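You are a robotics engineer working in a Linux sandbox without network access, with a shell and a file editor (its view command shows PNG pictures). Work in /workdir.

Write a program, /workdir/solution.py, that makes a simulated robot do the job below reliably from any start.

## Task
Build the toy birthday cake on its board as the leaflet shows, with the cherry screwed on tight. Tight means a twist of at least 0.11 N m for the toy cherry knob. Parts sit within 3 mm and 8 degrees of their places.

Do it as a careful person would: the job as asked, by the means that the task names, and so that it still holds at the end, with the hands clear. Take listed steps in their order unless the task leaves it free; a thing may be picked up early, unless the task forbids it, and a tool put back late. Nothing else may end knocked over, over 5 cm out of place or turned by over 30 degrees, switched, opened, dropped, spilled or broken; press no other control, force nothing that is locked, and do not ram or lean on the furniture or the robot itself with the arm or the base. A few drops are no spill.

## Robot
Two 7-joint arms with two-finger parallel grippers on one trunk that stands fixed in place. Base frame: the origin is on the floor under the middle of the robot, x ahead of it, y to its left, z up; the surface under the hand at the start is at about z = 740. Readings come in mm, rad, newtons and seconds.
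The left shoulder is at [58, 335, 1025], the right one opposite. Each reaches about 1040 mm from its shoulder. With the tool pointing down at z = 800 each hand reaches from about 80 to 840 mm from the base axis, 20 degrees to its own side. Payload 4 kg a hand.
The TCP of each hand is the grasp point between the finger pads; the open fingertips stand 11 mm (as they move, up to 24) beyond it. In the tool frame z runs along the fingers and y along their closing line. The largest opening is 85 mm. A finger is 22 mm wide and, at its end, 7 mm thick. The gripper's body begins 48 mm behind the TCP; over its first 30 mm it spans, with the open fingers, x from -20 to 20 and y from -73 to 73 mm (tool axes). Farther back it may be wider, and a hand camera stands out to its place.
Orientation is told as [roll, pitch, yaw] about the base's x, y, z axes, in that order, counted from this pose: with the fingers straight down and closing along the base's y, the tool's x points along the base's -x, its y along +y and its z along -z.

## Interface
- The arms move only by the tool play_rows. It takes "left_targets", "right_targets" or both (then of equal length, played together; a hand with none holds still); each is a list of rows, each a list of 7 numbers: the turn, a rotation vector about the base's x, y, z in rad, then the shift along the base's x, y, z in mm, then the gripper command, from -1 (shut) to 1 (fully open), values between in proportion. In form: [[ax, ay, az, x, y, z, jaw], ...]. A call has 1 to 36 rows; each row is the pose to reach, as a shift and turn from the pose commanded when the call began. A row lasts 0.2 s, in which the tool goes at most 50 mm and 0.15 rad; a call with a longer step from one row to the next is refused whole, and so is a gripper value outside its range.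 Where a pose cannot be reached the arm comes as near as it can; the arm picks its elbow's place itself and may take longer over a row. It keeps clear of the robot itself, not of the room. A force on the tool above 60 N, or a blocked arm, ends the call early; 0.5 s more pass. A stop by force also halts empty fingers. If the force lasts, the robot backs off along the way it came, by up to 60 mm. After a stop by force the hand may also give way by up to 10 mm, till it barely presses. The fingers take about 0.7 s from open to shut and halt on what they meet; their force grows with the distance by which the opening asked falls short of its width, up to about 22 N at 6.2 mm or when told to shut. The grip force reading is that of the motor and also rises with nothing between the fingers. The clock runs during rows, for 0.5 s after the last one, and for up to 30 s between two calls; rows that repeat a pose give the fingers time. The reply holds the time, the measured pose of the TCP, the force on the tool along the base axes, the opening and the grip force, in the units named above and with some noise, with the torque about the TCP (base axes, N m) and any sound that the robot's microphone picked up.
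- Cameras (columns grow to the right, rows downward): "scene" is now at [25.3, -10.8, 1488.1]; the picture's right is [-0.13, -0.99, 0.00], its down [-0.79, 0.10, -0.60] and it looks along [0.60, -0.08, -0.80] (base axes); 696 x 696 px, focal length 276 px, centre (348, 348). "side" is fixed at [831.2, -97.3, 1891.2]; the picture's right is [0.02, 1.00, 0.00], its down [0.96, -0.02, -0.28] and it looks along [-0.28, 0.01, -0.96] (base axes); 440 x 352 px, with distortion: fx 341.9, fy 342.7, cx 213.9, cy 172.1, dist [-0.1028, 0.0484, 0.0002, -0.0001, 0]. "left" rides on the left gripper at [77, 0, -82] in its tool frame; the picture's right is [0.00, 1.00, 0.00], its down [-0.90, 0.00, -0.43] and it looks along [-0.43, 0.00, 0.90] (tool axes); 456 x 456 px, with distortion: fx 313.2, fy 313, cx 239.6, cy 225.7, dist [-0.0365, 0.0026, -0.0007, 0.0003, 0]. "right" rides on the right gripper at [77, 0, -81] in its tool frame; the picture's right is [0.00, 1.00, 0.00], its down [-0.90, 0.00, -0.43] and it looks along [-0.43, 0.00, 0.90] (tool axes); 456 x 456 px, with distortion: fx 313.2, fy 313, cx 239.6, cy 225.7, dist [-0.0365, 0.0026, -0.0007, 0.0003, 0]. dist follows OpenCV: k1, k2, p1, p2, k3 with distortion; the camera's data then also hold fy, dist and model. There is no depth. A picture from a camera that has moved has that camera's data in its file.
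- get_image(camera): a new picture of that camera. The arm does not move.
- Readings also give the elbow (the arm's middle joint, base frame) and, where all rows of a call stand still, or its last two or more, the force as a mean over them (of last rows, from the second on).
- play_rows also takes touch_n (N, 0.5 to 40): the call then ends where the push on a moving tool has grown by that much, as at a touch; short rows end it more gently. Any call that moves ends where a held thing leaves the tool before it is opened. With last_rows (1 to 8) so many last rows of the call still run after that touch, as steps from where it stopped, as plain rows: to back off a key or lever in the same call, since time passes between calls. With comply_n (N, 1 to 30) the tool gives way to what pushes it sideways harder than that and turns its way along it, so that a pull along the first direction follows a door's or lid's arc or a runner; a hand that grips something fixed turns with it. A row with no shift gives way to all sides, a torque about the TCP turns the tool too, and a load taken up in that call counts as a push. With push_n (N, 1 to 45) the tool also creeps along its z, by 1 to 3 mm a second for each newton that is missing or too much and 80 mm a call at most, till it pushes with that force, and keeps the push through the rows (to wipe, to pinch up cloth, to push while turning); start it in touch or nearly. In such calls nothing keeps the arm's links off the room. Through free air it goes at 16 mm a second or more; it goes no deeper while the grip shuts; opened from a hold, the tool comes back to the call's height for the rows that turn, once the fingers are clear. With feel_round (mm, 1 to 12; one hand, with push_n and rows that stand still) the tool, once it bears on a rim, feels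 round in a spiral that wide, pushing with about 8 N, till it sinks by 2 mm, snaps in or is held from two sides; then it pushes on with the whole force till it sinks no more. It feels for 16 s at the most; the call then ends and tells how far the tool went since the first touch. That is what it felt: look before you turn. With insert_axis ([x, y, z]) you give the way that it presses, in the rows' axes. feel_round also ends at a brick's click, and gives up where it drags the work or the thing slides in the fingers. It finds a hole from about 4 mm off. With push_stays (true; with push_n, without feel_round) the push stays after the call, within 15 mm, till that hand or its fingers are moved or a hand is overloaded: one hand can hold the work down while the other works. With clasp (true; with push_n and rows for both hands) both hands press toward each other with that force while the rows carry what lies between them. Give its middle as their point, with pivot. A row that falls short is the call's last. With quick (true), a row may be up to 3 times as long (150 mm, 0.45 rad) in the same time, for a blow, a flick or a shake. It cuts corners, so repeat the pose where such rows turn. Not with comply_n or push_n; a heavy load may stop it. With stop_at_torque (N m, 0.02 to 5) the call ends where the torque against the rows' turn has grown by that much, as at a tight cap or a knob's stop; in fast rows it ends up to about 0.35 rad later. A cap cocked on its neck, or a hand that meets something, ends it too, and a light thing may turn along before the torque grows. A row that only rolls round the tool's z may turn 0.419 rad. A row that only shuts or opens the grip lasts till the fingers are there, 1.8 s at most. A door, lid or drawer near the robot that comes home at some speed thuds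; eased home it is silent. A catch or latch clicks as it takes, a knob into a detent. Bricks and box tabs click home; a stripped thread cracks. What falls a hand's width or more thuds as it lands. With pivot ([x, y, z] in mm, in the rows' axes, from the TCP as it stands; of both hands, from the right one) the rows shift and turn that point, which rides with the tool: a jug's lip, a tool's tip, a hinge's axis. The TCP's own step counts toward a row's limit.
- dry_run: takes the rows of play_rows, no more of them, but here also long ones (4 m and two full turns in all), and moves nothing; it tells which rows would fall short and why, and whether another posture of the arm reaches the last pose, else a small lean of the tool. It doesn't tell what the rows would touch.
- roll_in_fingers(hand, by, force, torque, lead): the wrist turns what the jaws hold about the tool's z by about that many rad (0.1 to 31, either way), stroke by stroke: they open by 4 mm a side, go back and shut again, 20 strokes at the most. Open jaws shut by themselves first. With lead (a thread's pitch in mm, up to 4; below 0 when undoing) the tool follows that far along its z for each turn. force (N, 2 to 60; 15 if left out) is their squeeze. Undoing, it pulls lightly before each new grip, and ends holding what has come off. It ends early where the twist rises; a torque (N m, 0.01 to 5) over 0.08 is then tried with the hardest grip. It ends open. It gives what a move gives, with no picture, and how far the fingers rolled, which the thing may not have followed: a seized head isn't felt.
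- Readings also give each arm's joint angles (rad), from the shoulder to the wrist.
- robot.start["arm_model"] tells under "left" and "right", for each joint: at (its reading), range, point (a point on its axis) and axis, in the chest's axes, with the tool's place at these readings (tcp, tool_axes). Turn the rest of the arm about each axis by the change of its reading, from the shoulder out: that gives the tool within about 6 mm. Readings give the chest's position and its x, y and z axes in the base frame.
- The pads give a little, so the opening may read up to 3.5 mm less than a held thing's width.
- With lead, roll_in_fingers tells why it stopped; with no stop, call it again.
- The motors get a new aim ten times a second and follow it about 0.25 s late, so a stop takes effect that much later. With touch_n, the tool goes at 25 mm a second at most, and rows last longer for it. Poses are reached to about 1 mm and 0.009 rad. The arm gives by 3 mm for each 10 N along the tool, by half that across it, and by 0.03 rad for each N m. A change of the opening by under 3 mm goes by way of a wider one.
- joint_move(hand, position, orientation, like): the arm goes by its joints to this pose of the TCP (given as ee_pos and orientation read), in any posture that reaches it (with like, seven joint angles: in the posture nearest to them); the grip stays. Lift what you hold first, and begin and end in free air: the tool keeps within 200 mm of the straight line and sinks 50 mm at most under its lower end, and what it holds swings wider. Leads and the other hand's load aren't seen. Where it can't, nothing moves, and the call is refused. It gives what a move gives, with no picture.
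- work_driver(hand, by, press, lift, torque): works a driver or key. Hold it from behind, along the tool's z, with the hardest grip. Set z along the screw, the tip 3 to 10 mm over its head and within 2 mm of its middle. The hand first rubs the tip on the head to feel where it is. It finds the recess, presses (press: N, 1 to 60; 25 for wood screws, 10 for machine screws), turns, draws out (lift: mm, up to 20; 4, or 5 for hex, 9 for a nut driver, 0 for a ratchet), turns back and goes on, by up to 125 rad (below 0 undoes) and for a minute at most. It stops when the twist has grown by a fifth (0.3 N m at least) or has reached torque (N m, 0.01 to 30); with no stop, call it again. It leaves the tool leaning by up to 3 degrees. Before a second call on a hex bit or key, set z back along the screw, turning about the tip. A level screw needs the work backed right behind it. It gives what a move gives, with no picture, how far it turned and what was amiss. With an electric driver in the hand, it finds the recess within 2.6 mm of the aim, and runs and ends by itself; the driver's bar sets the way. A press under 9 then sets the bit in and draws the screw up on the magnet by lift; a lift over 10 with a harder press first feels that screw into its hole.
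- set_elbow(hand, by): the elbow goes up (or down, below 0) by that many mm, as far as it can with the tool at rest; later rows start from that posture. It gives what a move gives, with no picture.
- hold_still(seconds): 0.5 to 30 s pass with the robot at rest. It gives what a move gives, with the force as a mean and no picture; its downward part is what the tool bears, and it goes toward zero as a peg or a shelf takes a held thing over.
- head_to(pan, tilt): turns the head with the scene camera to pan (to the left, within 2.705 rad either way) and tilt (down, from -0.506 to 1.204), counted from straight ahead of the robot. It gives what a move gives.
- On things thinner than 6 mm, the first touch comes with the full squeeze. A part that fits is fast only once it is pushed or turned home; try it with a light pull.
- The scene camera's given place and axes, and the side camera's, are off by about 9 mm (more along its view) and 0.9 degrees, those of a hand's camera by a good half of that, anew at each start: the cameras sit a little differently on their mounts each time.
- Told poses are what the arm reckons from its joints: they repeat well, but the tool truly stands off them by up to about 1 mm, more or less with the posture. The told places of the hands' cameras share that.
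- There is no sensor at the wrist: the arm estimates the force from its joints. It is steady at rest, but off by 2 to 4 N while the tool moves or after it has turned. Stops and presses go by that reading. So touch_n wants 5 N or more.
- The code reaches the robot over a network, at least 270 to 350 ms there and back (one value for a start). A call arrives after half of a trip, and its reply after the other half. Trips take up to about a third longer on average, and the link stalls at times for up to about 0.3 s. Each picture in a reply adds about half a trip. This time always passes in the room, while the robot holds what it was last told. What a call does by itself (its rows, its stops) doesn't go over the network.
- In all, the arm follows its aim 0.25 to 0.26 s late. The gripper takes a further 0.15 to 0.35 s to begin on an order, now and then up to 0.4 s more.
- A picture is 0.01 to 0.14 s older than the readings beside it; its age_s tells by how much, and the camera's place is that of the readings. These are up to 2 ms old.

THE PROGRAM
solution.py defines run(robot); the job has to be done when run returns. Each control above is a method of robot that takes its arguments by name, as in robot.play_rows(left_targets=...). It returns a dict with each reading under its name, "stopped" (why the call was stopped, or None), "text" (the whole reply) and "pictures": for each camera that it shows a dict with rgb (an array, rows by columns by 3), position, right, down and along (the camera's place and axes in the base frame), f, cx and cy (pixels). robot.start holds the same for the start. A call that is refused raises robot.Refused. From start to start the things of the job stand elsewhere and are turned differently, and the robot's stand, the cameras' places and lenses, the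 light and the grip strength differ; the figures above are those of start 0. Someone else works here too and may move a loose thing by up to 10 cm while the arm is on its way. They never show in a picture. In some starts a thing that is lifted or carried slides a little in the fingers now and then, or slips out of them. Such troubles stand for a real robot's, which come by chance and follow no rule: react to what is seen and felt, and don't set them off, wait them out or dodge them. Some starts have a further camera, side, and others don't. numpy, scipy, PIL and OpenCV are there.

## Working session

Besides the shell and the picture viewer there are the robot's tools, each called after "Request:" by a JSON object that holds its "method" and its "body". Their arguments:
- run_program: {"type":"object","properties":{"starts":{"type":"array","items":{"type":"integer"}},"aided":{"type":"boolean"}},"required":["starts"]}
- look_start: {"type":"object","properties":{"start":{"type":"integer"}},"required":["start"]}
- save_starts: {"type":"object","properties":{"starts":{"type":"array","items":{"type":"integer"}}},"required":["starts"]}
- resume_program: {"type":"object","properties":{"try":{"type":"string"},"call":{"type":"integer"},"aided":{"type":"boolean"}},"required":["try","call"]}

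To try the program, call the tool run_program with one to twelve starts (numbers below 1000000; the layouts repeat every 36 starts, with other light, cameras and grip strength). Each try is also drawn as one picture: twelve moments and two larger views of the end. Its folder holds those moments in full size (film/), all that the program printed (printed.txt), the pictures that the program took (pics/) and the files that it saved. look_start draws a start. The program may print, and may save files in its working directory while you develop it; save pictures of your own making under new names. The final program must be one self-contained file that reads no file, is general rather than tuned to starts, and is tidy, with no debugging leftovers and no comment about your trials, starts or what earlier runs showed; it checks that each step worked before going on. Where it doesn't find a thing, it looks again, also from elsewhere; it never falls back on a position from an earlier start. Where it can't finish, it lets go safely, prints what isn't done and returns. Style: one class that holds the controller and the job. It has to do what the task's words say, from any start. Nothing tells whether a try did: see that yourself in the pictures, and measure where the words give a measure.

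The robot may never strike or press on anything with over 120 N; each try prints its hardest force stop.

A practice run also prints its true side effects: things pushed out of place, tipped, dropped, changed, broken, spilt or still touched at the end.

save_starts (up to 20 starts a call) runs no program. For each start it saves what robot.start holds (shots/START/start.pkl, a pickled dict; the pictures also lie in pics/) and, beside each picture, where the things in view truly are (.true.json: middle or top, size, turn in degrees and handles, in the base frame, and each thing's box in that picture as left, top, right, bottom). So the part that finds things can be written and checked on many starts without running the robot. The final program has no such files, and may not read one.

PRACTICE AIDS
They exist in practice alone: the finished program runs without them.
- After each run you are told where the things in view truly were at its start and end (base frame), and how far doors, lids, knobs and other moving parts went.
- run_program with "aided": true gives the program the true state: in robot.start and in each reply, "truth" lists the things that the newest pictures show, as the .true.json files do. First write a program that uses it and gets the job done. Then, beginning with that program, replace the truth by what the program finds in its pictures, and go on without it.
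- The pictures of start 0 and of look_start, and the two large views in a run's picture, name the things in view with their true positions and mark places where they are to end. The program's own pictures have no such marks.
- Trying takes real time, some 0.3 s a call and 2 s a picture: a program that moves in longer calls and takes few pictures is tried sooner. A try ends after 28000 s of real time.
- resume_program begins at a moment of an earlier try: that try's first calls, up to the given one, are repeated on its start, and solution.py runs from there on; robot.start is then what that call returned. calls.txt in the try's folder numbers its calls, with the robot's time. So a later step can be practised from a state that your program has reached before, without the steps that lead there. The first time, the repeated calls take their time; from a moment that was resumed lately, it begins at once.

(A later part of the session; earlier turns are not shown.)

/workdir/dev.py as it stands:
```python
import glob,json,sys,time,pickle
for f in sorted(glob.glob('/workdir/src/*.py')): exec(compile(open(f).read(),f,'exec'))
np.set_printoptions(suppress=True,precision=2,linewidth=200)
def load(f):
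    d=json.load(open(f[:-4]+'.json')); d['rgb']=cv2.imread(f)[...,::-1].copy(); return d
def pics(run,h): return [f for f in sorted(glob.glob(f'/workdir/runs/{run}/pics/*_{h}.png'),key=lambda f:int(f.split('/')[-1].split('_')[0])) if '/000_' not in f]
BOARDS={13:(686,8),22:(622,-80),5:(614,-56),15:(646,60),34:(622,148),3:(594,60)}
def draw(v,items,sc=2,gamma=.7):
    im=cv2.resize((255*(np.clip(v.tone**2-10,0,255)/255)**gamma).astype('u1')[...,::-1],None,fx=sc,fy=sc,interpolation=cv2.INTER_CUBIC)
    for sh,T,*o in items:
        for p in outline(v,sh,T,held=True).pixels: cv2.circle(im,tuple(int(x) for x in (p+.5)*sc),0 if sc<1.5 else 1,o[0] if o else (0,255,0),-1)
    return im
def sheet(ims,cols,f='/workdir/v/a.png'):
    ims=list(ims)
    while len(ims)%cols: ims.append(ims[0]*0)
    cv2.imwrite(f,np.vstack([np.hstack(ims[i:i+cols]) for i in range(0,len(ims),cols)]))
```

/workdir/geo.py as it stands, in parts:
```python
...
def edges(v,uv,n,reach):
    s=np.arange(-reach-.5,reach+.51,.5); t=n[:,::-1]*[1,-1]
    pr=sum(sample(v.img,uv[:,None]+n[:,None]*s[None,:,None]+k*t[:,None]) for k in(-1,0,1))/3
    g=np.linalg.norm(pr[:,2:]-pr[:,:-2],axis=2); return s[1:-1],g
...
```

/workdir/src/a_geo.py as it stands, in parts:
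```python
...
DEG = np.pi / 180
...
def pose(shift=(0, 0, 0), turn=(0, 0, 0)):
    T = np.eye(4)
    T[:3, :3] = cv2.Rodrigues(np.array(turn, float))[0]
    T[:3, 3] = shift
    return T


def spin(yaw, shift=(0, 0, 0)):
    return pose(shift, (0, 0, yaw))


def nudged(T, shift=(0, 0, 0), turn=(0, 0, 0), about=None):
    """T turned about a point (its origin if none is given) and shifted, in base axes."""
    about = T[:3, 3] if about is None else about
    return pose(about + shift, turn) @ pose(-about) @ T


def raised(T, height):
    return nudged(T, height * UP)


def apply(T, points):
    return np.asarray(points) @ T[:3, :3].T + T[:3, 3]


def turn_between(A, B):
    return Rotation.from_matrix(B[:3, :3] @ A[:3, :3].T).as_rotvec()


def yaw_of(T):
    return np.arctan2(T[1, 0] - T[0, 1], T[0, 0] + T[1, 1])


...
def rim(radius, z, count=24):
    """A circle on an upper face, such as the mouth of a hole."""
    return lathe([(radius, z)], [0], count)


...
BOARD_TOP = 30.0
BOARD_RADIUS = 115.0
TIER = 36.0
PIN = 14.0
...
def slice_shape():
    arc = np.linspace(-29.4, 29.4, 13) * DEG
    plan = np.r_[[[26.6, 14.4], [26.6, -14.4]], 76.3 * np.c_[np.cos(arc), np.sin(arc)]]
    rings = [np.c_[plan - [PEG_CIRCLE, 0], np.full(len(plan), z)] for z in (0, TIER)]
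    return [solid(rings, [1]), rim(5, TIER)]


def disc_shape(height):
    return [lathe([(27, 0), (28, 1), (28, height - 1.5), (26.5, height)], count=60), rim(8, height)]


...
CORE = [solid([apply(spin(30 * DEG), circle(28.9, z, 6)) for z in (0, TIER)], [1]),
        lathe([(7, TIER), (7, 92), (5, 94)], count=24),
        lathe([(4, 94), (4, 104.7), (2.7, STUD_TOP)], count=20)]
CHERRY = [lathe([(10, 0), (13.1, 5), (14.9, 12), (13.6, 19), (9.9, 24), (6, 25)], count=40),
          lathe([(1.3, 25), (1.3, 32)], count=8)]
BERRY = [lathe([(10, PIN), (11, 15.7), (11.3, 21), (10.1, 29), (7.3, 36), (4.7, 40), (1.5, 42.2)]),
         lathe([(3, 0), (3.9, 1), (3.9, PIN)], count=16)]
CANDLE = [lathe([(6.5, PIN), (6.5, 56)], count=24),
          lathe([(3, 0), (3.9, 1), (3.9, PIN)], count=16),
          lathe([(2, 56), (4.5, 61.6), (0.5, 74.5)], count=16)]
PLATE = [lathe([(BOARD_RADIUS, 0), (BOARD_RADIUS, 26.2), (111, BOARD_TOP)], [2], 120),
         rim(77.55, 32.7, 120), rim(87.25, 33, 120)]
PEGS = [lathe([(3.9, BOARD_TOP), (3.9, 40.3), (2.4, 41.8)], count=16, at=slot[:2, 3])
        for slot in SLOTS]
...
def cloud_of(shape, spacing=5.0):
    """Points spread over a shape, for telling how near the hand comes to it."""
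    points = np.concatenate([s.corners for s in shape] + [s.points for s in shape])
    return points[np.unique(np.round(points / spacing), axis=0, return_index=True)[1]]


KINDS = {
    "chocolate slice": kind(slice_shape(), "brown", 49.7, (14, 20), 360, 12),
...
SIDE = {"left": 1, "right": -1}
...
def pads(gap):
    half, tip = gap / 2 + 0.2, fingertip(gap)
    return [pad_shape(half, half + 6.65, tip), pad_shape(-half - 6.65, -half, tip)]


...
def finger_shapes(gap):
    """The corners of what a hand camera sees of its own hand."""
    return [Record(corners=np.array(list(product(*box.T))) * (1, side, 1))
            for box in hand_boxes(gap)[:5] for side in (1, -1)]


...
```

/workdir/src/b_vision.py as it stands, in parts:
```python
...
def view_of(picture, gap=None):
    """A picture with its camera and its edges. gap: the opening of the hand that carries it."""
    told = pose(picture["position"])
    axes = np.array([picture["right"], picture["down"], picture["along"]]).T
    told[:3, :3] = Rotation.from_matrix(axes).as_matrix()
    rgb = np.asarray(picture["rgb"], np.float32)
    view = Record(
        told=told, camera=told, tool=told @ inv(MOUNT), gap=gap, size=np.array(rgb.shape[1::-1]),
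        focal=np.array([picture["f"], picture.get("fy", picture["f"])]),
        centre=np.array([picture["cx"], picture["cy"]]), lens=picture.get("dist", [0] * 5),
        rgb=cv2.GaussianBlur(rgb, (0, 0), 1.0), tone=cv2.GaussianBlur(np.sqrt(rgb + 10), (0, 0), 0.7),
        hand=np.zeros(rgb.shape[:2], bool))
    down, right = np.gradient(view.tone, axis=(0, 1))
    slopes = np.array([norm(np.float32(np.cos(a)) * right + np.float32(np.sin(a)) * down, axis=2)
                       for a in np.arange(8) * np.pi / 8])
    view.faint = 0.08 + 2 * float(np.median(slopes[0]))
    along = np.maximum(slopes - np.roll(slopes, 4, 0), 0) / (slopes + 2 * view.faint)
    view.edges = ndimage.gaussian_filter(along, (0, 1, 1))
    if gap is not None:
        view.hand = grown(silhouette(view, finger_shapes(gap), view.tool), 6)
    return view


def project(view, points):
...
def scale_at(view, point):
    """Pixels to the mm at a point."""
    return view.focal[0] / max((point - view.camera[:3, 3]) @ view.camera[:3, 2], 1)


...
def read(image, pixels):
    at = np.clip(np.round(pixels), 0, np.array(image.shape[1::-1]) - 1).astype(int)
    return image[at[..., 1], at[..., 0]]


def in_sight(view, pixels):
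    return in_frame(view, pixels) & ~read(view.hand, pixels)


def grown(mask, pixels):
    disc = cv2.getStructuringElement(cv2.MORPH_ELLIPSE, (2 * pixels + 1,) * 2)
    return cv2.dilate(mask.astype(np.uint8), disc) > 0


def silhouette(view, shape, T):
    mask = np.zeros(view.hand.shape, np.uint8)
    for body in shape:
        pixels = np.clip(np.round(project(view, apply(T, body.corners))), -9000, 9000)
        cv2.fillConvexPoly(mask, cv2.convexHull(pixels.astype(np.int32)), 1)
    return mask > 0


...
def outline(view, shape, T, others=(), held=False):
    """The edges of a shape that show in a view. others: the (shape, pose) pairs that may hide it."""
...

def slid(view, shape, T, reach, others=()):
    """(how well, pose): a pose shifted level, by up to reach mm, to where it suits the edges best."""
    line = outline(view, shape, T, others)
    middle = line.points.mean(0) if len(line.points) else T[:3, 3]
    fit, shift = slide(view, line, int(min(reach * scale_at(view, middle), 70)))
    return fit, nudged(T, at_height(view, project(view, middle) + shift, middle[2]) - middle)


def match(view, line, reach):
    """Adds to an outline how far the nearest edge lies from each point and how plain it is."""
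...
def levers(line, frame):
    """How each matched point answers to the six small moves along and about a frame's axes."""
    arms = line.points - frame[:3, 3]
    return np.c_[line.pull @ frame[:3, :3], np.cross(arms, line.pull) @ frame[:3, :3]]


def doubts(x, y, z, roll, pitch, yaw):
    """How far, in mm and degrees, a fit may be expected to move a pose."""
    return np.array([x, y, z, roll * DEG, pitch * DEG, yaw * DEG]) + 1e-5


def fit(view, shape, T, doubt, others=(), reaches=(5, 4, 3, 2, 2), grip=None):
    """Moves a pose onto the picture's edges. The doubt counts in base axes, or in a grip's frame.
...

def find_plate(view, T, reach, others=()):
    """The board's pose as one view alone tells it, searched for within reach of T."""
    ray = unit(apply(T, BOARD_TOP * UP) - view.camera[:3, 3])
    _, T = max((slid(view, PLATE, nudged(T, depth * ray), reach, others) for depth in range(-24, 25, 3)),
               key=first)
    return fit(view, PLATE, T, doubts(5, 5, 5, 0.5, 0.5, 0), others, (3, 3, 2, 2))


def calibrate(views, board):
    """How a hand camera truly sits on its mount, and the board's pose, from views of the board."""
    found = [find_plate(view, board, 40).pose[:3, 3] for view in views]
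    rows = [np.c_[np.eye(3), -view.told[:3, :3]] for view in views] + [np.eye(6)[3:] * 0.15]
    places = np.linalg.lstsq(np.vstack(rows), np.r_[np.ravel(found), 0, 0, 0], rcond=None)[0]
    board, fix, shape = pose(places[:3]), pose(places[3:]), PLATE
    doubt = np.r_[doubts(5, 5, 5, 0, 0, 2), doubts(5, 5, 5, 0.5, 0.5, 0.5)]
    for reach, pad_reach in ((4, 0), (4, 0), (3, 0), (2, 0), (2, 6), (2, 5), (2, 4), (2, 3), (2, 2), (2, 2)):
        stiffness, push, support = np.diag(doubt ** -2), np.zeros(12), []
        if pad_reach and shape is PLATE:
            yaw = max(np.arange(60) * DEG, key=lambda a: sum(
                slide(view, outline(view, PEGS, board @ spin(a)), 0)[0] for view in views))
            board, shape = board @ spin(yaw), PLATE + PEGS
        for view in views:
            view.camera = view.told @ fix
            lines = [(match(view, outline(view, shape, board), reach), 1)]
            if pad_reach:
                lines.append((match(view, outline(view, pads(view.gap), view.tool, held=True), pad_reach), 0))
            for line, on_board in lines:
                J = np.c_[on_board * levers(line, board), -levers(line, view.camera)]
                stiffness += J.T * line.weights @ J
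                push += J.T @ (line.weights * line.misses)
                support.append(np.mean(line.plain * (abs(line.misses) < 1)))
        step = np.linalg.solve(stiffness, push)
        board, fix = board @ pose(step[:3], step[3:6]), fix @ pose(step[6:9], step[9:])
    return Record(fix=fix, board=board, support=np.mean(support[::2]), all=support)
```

View /workdir/v/a.png

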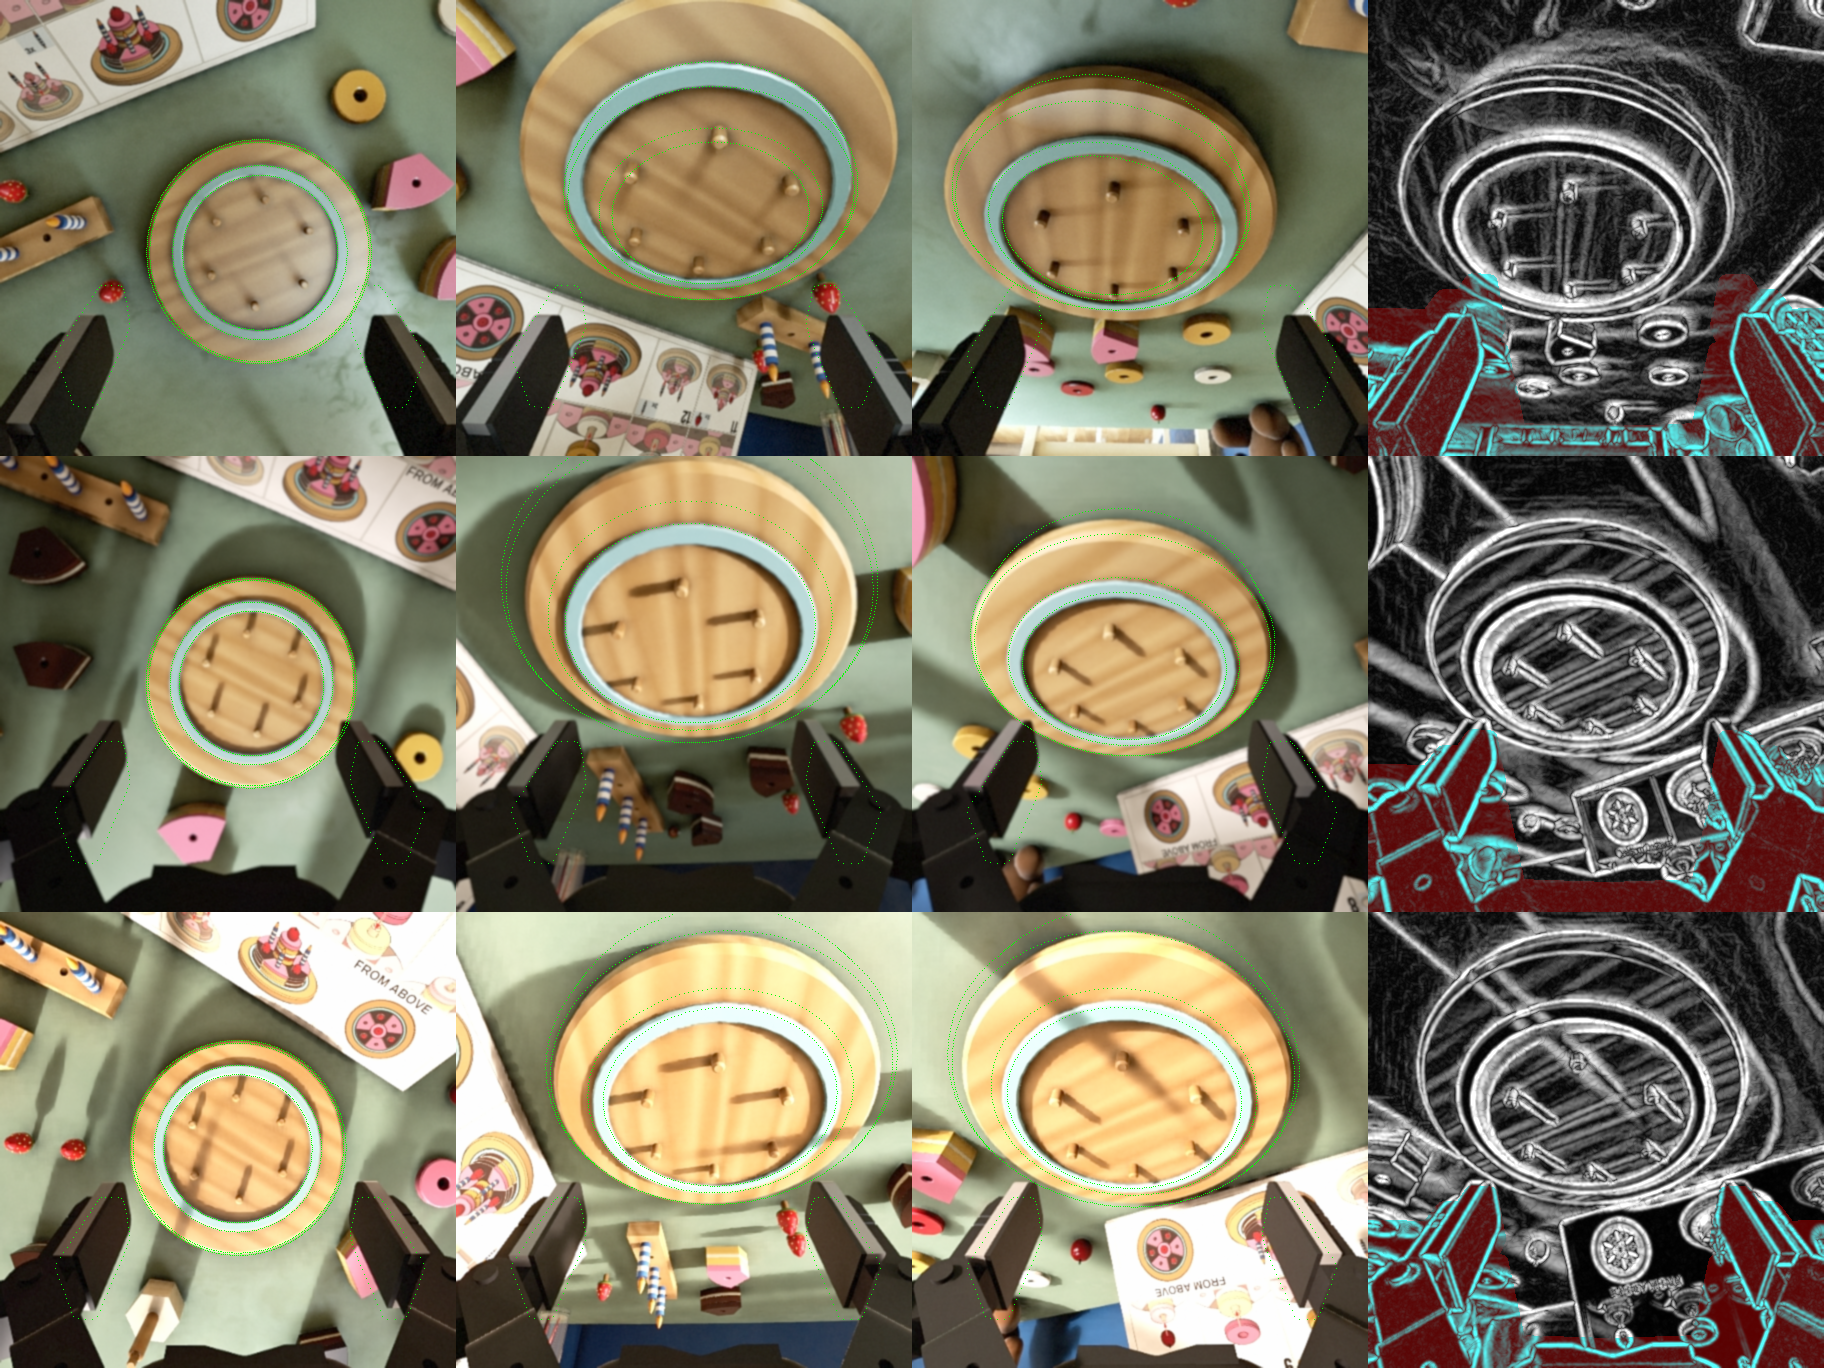

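```bash
cd /workdir && cat > ed.py <<'E'
import re
def sub(f,a,b,n=1):
    s=open('/workdir/src/'+f).read(); assert s.count(a)>=1,('missing',a); assert n==0 or s.count(a)==n,('count',s.count(a),a); open('/workdir/src/'+f,'w').write(s.replace(a,b))
def fn(f,name,new):
    s=open('/workdir/src/'+f).read()
    m=re.search(r'^( *)def '+name+r'\(',s,re.M); assert m,name
    ind=len(m.group(1)); e=re.compile(r'\n+(?=^ {0,%d}[^ \n])|\n*\Z'%ind,re.M).search(s,s.index('\n',m.end()))
    new=new.strip('\n')
    open('/workdir/src/'+f,'w').write(s[:m.start()]+(new+s[e.start():] if new else s[e.end():]))
E
cat > t.py <<'E'
from ed import *
f='b_vision.py'
fn(f,'slide','''
def lattice(reaches, step):
    axes = [np.arange(-(reach // step), reach // step + 1) * step for reach in reaches]
    return np.stack(np.meshgrid(*axes, indexing="ij"), -1).reshape(-1, len(axes))


def slide(view, line, shifts):
    """For each shift, how well it lays an outline on the picture's edges."""
    some = slice(None, None, 1 + len(line.points) // 130)
    normals, lengths = line.normals[some], line.lengths[some]
    ways = np.round(np.arctan2(normals[:, 1], normals[:, 0]) * 8 / np.pi).astype(int) % 8
    at = np.clip(project(view, line.points[some] + shifts[:, None]) + 0.5, 0, view.size - 1).astype(int)
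    return view.edges[ways, at[..., 1], at[..., 0]] @ lengths / max(lengths.sum(), 1)
''')
fn(f,'slid','''
def slid(view, shape, T, reach, others=()):
    """(how well, pose): a pose shifted level, by up to reach, to where it suits the edges best."""
    shifts = lattice((reach, reach, 0), 2 / scale_at(view, T[:3, 3]))
    fits = slide(view, outline(view, shape, T, others), shifts)
    return fits.max(), nudged(T, shifts[fits.argmax()])
''')
fn(f,'find_plate','')
fn(f,'calibrate','''
def calibrate(views, board):
    """How a hand camera truly sits on its mount, and the board's pose.

    The views show the board and the open fingers, the first of them from straight above.
    """
    shifts = lattice((16, 16, 27), 1.0)
    fits = [sum(slide(view, outline(view, pads(view.gap), view.tool, held=True), -some @ view.told[:3, :3].T)
                for view in views) for some in np.array_split(shifts, 20)]
    fix = pose(shifts[np.concatenate(fits).argmax()])
    views[0].camera = views[0].told @ fix
    for reach, depths in ((50, (0,)), (8, range(-12, 13, 2))):
        _, board = max((slid(views[0], PLATE, raised(board, z), reach) for z in depths), key=first)
    doubt = np.r_[doubts(5, 5, 5, 0, 0, 2), doubts(5, 5, 5, 0.5, 0.5, 0.5)]
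    for turn, reach in enumerate((8, 6, 5, 4, 3, 3, 3, 2, 2, 2)):
        if turn == 6:
            board = board @ spin(max(np.arange(60) * DEG, key=lambda yaw: sum(
                slide(view, outline(view, PEGS, board @ spin(yaw)), np.zeros((1, 3)))[0] for view in views)))
        stiffness, push, support = np.diag(doubt ** -2), np.zeros(12), []
        for view in views:
            view.camera = view.told @ fix
            for shape, T, held in ((PLATE + PEGS * (turn >= 6), board, False), (pads(view.gap), view.tool, True)):
                line = match(view, outline(view, shape, T, held=held), min(reach, 3) if held else reach)
                J = np.c_[levers(line, board) * (not held), -levers(line, view.camera)]
                stiffness += J.T * line.weights @ J
                push += J.T @ (line.weights * line.misses)
                support.append(np.mean(line.plain * (abs(line.misses) < 1)))
        step = np.linalg.solve(stiffness, push)
        board, fix = board @ pose(step[:3], step[3:6]), fix @ pose(step[6:9], step[9:])
    return Record(fix=fix, board=board, support=np.mean(support[::2]), all=support)
''')
sub('a_geo.py','[(BOARD_RADIUS, 0), (BOARD_RADIUS, 26.2)','[(BOARD_RADIUS, 14), (BOARD_RADIUS, 26.2)')
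E
python3 t.py; cat > tcal.py <<'E'
from dev import *
rng=np.random.default_rng(0); out={}; ims=[]
for s,b in BOARDS.items():
    for h in SIDE:
        t=time.time(); vs=[view_of(load(f),85.2) for f in pics(f'005_start{s}',h)[3:]]; t1=time.time()
        c=calibrate(vs,pose((*b,740))); 
        print(s,h,c.board[:3,3],round(yaw_of(c.board)/DEG,2),c.fix[:3,3],turn_between(np.eye(4),c.fix)/DEG,np.array(c.all),round(time.time()-t1,1))
        out.setdefault((s,h),c)
        if s in(15,22) : ims.append(draw(vs[2],[(PLATE+PEGS,c.board),(pads(85.2),vs[2].tool)],1.4))
pickle.dump(out,open('v/cal.pkl','wb')); sheet(ims[:2],2)
E
python3 tcal.py
```

```text
13 left [670.47   0.09 740.49] 30.04 [ 9.83 -1.84  5.91] [-0.21 -0.   -0.04] [0.87 0.78 0.71 0.76 0.75 0.76] 2.6
13 right [669.09   1.5  741.49] 29.48 [-0.44  4.84 -1.81] [-0.28  0.27  0.38] [0.87 0.78 0.27 0.79 0.47 0.78] 2.6
22 left [ 619.54 -100.41  740.38] 29.95 [0.26 2.92 5.39] [-0.01 -0.11  0.28] [0.86 0.74 0.72 0.78 0.77 0.78] 2.5
22 right [ 619.81 -100.81  740.55] 30.07 [ 2.88  6.1  -7.36] [-0.35  0.33 -0.13] [0.65 0.78 0.75 0.78 0.68 0.76] 2.4
5 left [620.46 -49.73 740.48] 30.3 [ 0.41 -0.28 -4.21] [ 0.38  0.13 -0.08] [0.78 0.72 0.79 0.8  0.84 0.78] 2.4
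5 right [619.42 -49.12 740.49] 30.48 [ 5.51 -5.52 -0.38] [ 0.3   0.04 -0.47] [0.83 0.77 0.79 0.79 0.78 0.77] 2.4
15 left [619.62  50.05 740.38] 30.25 [ 0.66 -5.95 14.15] [ 0.34 -0.16 -0.08] [0.86 0.86 0.64 0.83 0.78 0.86] 2.4
15 right [620.42  50.14 740.6 ] 30.33 [3.75 1.76 3.12] [ 0.16  0.21 -0.17] [0.74 0.7  0.74 0.74 0.69 0.69] 2.5
34 left [620.32 150.15 740.43] 30.04 [ 6.47 -0.34  5.38] [-0.03  0.07 -0.07] [0.84 0.74 0.77 0.83 0.78 0.81] 2.6
34 right [619.66 149.91 740.03] 30.04 [ 2.18 -1.96 -8.4 ] [-0.07  0.12  0.5 ] [0.86 0.79 0.82 0.79 0.79 0.78] 2.6
3 left [617.88  51.34 738.43] 27.03 [3.84 2.79 3.34] [ 0.29 -0.19  1.04] [0.62 0.73 0.55 0.69 0.31 0.69] 2.4
3 right [619.7   49.49 740.21] 29.66 [ 0.07 -1.36 -4.25] [ 0.01 -0.64  0.41] [0.68 0.81 0.73 0.8  0.67 0.8 ] 2.4
```

View /workdir/v/a.png

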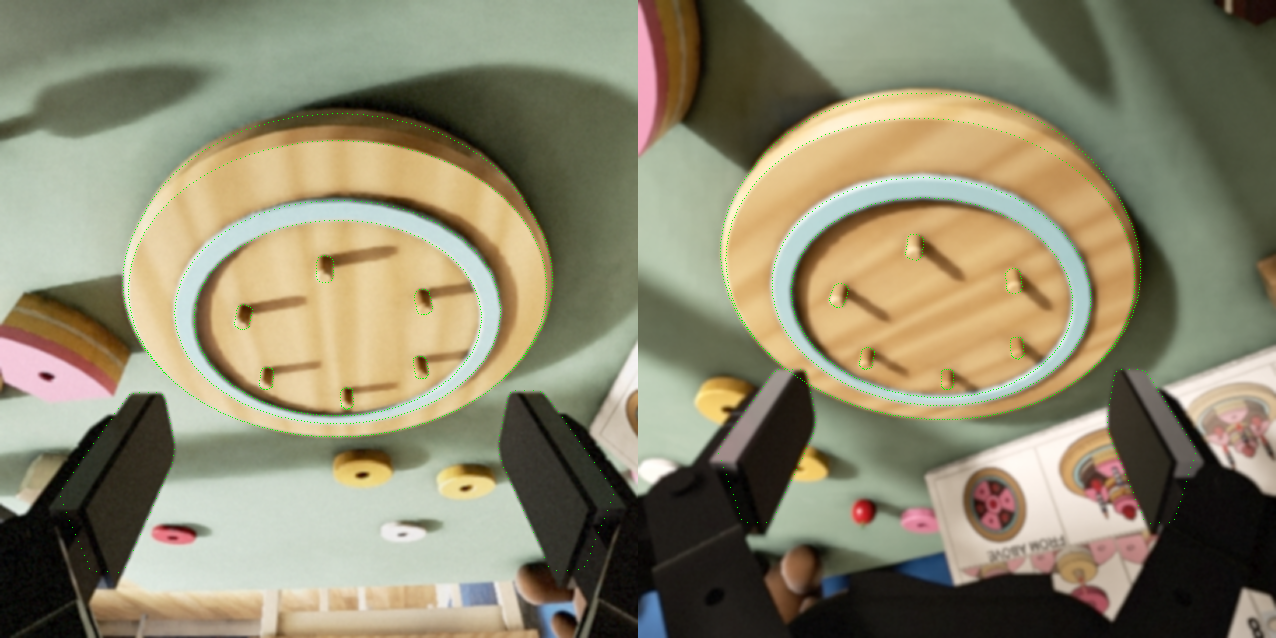

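```bash
cd /workdir && cat > t.py <<'E'
from ed import *
f='b_vision.py'
fn(f,'calibrate','''
def find_board(view, guess, reach, others=()):
    """The board's fit, searched for within reach of a guess. Its turn stays that of the guess."""
    return fit(view, PLATE, slid(view, PLATE, guess, reach, others)[1], doubts(3, 3, 1, 0, 0, 0), others)


def turned_to_pegs(views, board):
    return max((board @ spin(yaw) for yaw in np.arange(-30, 30) * DEG), key=lambda T: sum(
        slide(view, outline(view, PEGS, T), np.zeros((1, 3)))[0] for view in views))


def rough_mount(views):
    """The shift of a hand camera on its mount that lays the pads' outlines on edges."""
    fix = np.eye(4)
    for reaches, step in (((18, 18, 28), 1.4), ((2, 2, 3), 0.5)):
        shifts, fits = lattice(reaches, step), 0
        for view in views:
            view.camera = view.told @ fix
            line = outline(view, pads(view.gap), view.tool, held=True)
            fits = fits + slide(view, line, -shifts @ view.told[:3, :3].T)
        fix = fix @ pose(shifts[fits.argmax()])
    return fix


def calibrate(views, board):
    """How a hand camera truly sits on its mount, and the board's pose.

    The views show the board and the open fingers, the first of them from straight above.
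    """
    fix = rough_mount(views)
    mount(views[0], fix)
    for reach, heights in ((50, (0,)), (8, range(-12, 13, 2))):
        _, board = max((slid(views[0], PLATE, raised(board, z), reach) for z in heights), key=first)
    loose = doubts(2, 2, 2, 0.5, 0.5, 1)
    for shape in (PLATE, PLATE, PLATE + PEGS, PLATE + PEGS):
        stiffness, push = np.diag(np.r_[doubts(5, 5, 5, 0, 0, 2), loose] ** -2), np.zeros(12)
        board = board if shape is PLATE else turned_to_pegs(views, board)
        for view in views:
            mount(view, fix)
            for form, T, own, grip in ((shape, board, slid(view, PLATE, board, 10)[1], None),
                                       (pads(view.gap), view.tool, view.tool, view.tool)):
                own = fit(view, form, own, loose, reaches=(4, 3, 2, 2), grip=grip).pose
                line = match(view, outline(view, form, own, held=grip is not None), 2)
                offsets = line.pixels - project(view, apply(T @ inv(own), line.points))
                J = np.c_[levers(line, board) * (grip is None), -levers(line, view.camera)]
                stiffness += J.T * line.weights @ J
                push += J.T @ (line.weights * (line.misses + (offsets * line.normals).sum(1)))
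        step = np.linalg.solve(stiffness, push)
        board, fix = board @ pose(step[:3], step[3:6]), fix @ pose(step[6:9], step[9:])
    support = min(fit(mount(view, fix), PLATE, board, doubts(0, 0, 0, 0, 0, 0), reaches=(2,)).support
                  for view in views)
    return Record(fix=fix, board=board, support=support)
''')
sub(f,'''    if gap is not None:
        view.hand = grown(silhouette(view, finger_shapes(gap), view.tool), 6)
    return view
''','''    return view


def mount(view, fix):
    """Sets a hand camera's view right by how that camera truly sits."""
    view.camera = view.told @ fix
    view.hand = grown(silhouette(view, finger_shapes(view.gap), view.tool), 3)
    return view
''')
sub('a_geo.py','[(BOARD_RADIUS, 14), (BOARD_RADIUS, 26.2), (111, BOARD_TOP)]','[(BOARD_RADIUS, 14.3), (BOARD_RADIUS, 26.5), (111, 30.3)]')
sub('a_geo.py','rim(77.55, 32.7, 120), rim(87.25, 33, 120)','rim(77.55, 33, 120), rim(87.25, 33.4, 120)')
E
python3 t.py; sed -i 's/np.array(c.all)/round(c.support,2)/; s/pose((\*b,740))/spin(30*DEG,(*b,740))/' tcal.py; python3 tcal.py
```

```text
13 left [670.44   0.11 740.22] 29.93 [ 9.88 -1.85  5.86] [-0.21 -0.02 -0.02] 0.68 2.3
13 right [669.93  -0.23 739.26] 30.46 [-2.28  4.33 -0.91] [-0.37  0.82 -0.29] 0.68 2.1
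22 left [ 619.55 -100.41  740.02] 30.03 [0.31 2.88 5.4 ] [-0.   -0.12  0.3 ] 0.67 2.2
22 right [ 619.92 -100.84  740.36] 30.28 [ 2.84  5.94 -7.38] [-0.39  0.33 -0.18] 0.63 2.2
5 left [620.49 -49.71 740.23] 30.31 [ 0.44 -0.31 -4.3 ] [ 0.37  0.12 -0.07] 0.72 2.2
5 right [619.51 -49.13 740.12] 30.42 [ 5.44 -5.53 -0.44] [ 0.32  0.04 -0.51] 0.71 2.7
15 left [619.57  50.28 740.03] 30.03 [ 0.82 -5.91 13.95] [ 0.35 -0.22 -0.03] 0.68 2.4
15 right [620.53  50.14 740.2 ] 30.41 [3.73 1.95 2.98] [ 0.22  0.21 -0.18] 0.66 2.2
34 left [620.32 150.18 740.12] 29.86 [ 6.56 -0.35  5.38] [-0.03  0.05 -0.03] 0.72 2.2
34 right [619.69 149.9  739.72] 30.05 [ 2.13 -1.95 -8.43] [-0.06  0.13  0.48] 0.72 2.5
3 left [618.51  50.2  739.04] 30.04 [0.58 4.18 0.9 ] [ 0.71  0.64 -0.51] 0.68 2.5
3 right [619.72  49.51 739.95] 29.46 [ 0.13 -1.48 -4.24] [-0.03 -0.66  0.44] 0.61 2.5
```

```bash
cd /workdir && cat > t.py <<'E'
from dev import *
import dev
cal=pickle.load(open('v/cal.pkl','rb'))
for s,h in [(13,'right'),(3,'left'),(34,'left')]:
    vs=[view_of(load(f),85.2) for f in pics(f'005_start{s}',h)[3:]]; c=cal[s,h]
    dev.rough_mount=lambda v:c.fix
    c=calibrate(vs,c.board); print(s,h,c.board[:3,3],c.fix[:3,3],turn_between(np.eye(4),c.fix)/DEG)
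    for v in vs:
        r=fit(v,PLATE+PEGS,c.board,doubts(2,2,2,0,0,1)); p=fit(v,pads(85.2),v.tool,doubts(2,2,2,0,0,1),grip=v.tool); d=inv(v.tool)@p.pose
        print('  ',r.pose[:3,3]-c.board[:3,3],round(r.support,2),d[:3,3],round(yaw_of(d)/DEG,2),round(p.support,2))
E
python3 t.py
```

```text
13 right [669.73  -0.08 739.83] [-1.66  4.73 -1.52] [-0.35  0.68 -0.01]
   [-0.09  0.08  0.49] 0.87 [-0.05 -0.12 -0.02] -0.25 0.76
   [-0.03 -0.14 -0.  ] 0.69 [-0.05 -0.1   0.15] -0.17 0.77
   [ 0.04  0.04 -0.04] 0.69 [-0.01 -0.03  0.09] -0.07 0.75
3 left [618.49  50.18 739.02] [0.54 4.17 0.94] [ 0.7   0.65 -0.53]
   [-0.02 -0.16 -0.04] 0.75 [ 0.14  0.07 -0.22] 0.05 0.79
   [ 0.32  0.2  -0.48] 0.7 [ 0.15  0.01 -0.16] -0.06 0.75
   [-0.2   0.14  0.3 ] 0.78 [ 0.03 -0.04 -0.17] -0.03 0.78
34 left [620.32 150.18 740.12] [ 6.56 -0.35  5.38] [-0.03  0.05 -0.03]
   [ 0.05 -0.12  0.26] 0.82 [ 0.03  0.13 -0.1 ] 0.18 0.78
   [ 0.06  0.06 -0.02] 0.71 [ 0.09 -0.01 -0.05] -0.02 0.82
   [-0.1  -0.04 -0.13] 0.74 [ 0.03  0.03 -0.18] 0.07 0.8
```

```bash
cd /workdir && cat > t.py <<'E'
from ed import *
f='b_vision.py'
sub(f,'''    for shape in (PLATE, PLATE, PLATE + PEGS, PLATE + PEGS):
''','''    shape = PLATE
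    for turn in range(7):
        if turn == 3:
            shape, board = PLATE + PEGS, turned_to_pegs(views, board)
''')
sub(f,"        board = board if shape is PLATE else turned_to_pegs(views, board)\n","")
sub(f,"doubts(5, 5, 5, 0, 0, 2), loose]","doubts(5, 5, 5, 0, 0, 2), 2 * loose]")
sub(f,"loose = doubts(2, 2, 2, 0.5, 0.5, 1)","loose = doubts(2, 2, 2, 1, 1, 1)")
sub(f,"slid(view, PLATE, board, 10)","slid(view, PLATE, board, 10 - turn)")
g='a_geo.py'
fn(g,'kind','''
def kind(shape, colour, grips, step, entry, rests=()):
    """What is known of a sort of part.

    step: the turn after which it is alike again (0 if round); entry: how far it slides home;
    rests: the poses in which it can lie on the table, besides upright.
    """
    corners = np.concatenate([s.corners for s in shape])
    rests = [raised(T, -apply(T, corners)[:, 2].min()) for T in (np.eye(4), *rests)]
    return Record(shape=shape, colour=colour, grips=grips, step=step * DEG, entry=entry, rests=rests,
                  cloud=cloud_of(shape), height=corners[:, 2].max(),
                  radius=norm(corners[:, :2], axis=1).max(),
                  middle=np.array([0, 0, np.mean(shape[0].corners[[0, -1], 2])]))


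def grip(width, height, cost=0.0, line=None, at=(0, 0), places=True):
    """A way to hold a part, in the part's frame.

    height: of the fingertips; line: the direction in which they close (any, if none is given);
    at: the point between them; places: whether the part can be set into the cake so.
    """
    return Record(width=width, height=height, cost=cost, line=line, at=at, places=places)


def fallen(degrees):
    return pose(turn=(0, degrees * DEG, 0))
''')
s=open('src/a_geo.py').read(); a=s.index('KINDS = {'); b=s.index('}\n',a)+2
s=s[:a]+'''SLICE = slice_shape()
SLICE_GRIPS = [grip(50, 14, line=0), grip(50, 21, 0.5, line=0),
               grip(65, 12, 1.5, 120 * DEG, (-2.8, -9.35), False),
               grip(65, 12, 1.5, 60 * DEG, (-2.8, 9.35), False)]
SLICE_RESTS = [pose(turn=(-side * 90 * DEG, 0, 0)) @ spin(-side * 30 * DEG) for side in (1, -1)]
KINDS = {
    "chocolate slice": kind(SLICE, "brown", SLICE_GRIPS, 360, 12, SLICE_RESTS),
    "pink slice": kind(SLICE, "pink", SLICE_GRIPS, 360, TIER, SLICE_RESTS),
    "core": kind(CORE, "white", [grip(14, 62)], 60, TIER, [fallen(90)]),
    "sponge disc": kind(disc_shape(14), "yellow", [grip(56, 3), grip(56, 6, 0.5)], 0, 70),
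    "jam disc": kind(disc_shape(9), "red", [grip(56, 1.5)], 0, 56),
    "cream disc": kind(disc_shape(9), "white", [grip(56, 1.5)], 0, 47),
    "icing disc": kind(disc_shape(12), "pink", [grip(56, 2)], 0, 24),
    "cherry": kind(CHERRY, "red", [grip(30, 3)], 0, 12),
    "berry": kind(BERRY, "red", [grip(22, 16)], 0, PIN, [fallen(90)]),
    "candle": kind(CANDLE, "blue", [grip(13, 32), grip(13, 42, 0.5)], 0, PIN, [fallen(90)]),
}
'''+s[b:]
open('src/a_geo.py','w').write(s)
E
python3 t.py; cat >> src/b_vision.py <<'E'


# ---------------------------------------------------------------- colours

def tints(rgb):
    """Red and blue against green, as logarithms."""
    logs = np.log(rgb + 8)
    return logs[..., ::2] - logs[..., 1:2]


def table_tint(views, board):
    """The table's tint as one camera sees it."""
    spots = board[:3, 3] + lattice((250, 400, 0), 10) - (100, 0, 0)
    spots = spots[norm(spots - board[:3, 3], axis=1) > BOARD_RADIUS + 25]
    pixels = [project(view, spots) for view in views]
    return np.median(np.concatenate([tints(read(view.rgb, at[in_sight(view, at)]))
                                     for view, at in zip(views, pixels)]), 0)


def paint(view, table):
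    """Sorts a view's pixels into colours, which are judged against the table's tint and brightness."""
    red, blue = np.moveaxis(tints(view.rgb) - table, 2, 0)
    light = np.log(view.rgb + 8)
    blown = view.rgb[..., :2].min(2) > 247
    plain = (red < 0.11) & (red > -0.25) & (abs(blue) < 0.33) & ~blown & ~view.hand
    weight = plain.astype(np.float32) + 1e-3
    light -= (cv2.GaussianBlur(light * weight[..., None], (0, 0), 18)
              / cv2.GaussianBlur(weight, (0, 0), 18)[..., None])
    hue, depth = np.arctan2(blue - 0.07, red - 0.12) / DEG, np.hypot(blue - 0.07, red - 0.12)
    bright = light[..., 0] > 0.05
    colours = {
        "blue": (blue > 0.5) & (red < 0.1),
        "red": (red > 0.85) & (hue > -30) & (hue < 13) & (light[..., 0] > -0.35),
        "pink": (depth > 0.17) & (hue > 5) & (hue < 65) & bright,
        "yellow": (depth > 0.25) & (hue < -30) & (hue > -105) & (light[..., 0] > -0.2),
        "white": ((red > 0.08) | blown) & (light[..., 1] > 0.03),
        "brown": ((red > 0.11) | (light[..., 1] < -1.2)) & ~bright,
        "table": plain}
    taken = view.hand.copy()
    view.colours = {}
    for name, mask in colours.items():
        view.colours[name] = mask & ~taken
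        taken |= mask
    return view
E
python3 tcal.py | cut -c1-100; cat >> dev.py <<'E'
def survey(s,h):
    c=pickle.load(open('/workdir/v/cal.pkl','rb'))[s,h]
    vs=[mount(view_of(load(f),85.2),c.fix) for f in pics(f'005_start{s}',h)]; t=table_tint(vs,c.board)
    return [paint(v,t) for v in vs],c.board
PAL=dict(blue=(255,80,0),red=(0,0,255),pink=(200,130,255),yellow=(0,200,255),white=(255,255,255),brown=(20,50,110),table=(60,120,60))
def cmap(v):
    im=np.zeros((*v.hand.shape,3),'u1')
    for k,m in v.colours.items(): im[m]=PAL[k]
    return im
E
cat > t.py <<'E'
from dev import *
ims=[]
for s,h,i in [(13,'right',1),(13,'left',2),(22,'left',1),(5,'right',1),(15,'right',1),(3,'left',1)]:
    v=survey(s,h)[0][i]; ims+=[cv2.resize(x,None,fx=.8,fy=.8,interpolation=cv2.INTER_AREA) for x in (draw(v,[],1,1),cmap(v))]
sheet(ims,4)
E
python3 t.py
```

```text
13 left [670.44   0.11 740.2 ] 29.91 [ 9.89 -1.86  5.87] [-0.21 -0.02 -0.01] 0.67 2.5
13 right [669.73  -0.09 739.81] 30.18 [-1.69  4.72 -1.51] [-0.35  0.69 -0.03] 0.69 2.5
22 left [ 619.55 -100.41  740.02] 30.06 [0.32 2.88 5.39] [-0.   -0.12  0.3 ] 0.67 2.4
22 right [ 619.92 -100.85  740.37] 30.12 [ 2.82  5.96 -7.43] [-0.38  0.33 -0.18] 0.63 2.5
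5 left [620.49 -49.71 740.23] 30.25 [ 0.44 -0.31 -4.3 ] [ 0.37  0.12 -0.07] 0.72 2.3
5 right [619.52 -49.13 740.12] 30.42 [ 5.44 -5.52 -0.44] [ 0.32  0.04 -0.51] 0.71 2.4
15 left [619.57  50.29 740.03] 30.03 [ 0.82 -5.91 13.95] [ 0.35 -0.23 -0.02] 0.68 2.4
15 right [620.55  50.14 740.18] 30.41 [3.72 1.96 2.97] [ 0.22  0.21 -0.19] 0.67 2.4
34 left [620.32 150.18 740.12] 29.86 [ 6.58 -0.34  5.38] [-0.02  0.04 -0.02] 0.72 2.2
34 right [619.69 149.9  739.72] 30.05 [ 2.13 -1.95 -8.43] [-0.06  0.13  0.47] 0.72 2.3
3 left [618.51  50.21 739.05] 30.04 [0.58 4.17 0.9 ] [ 0.7   0.64 -0.51] 0.68 2.3
3 right [619.73  49.56 739.95] 29.44 [ 0.2  -1.49 -4.27] [-0.02 -0.67  0.47] 0.61 2.3
```

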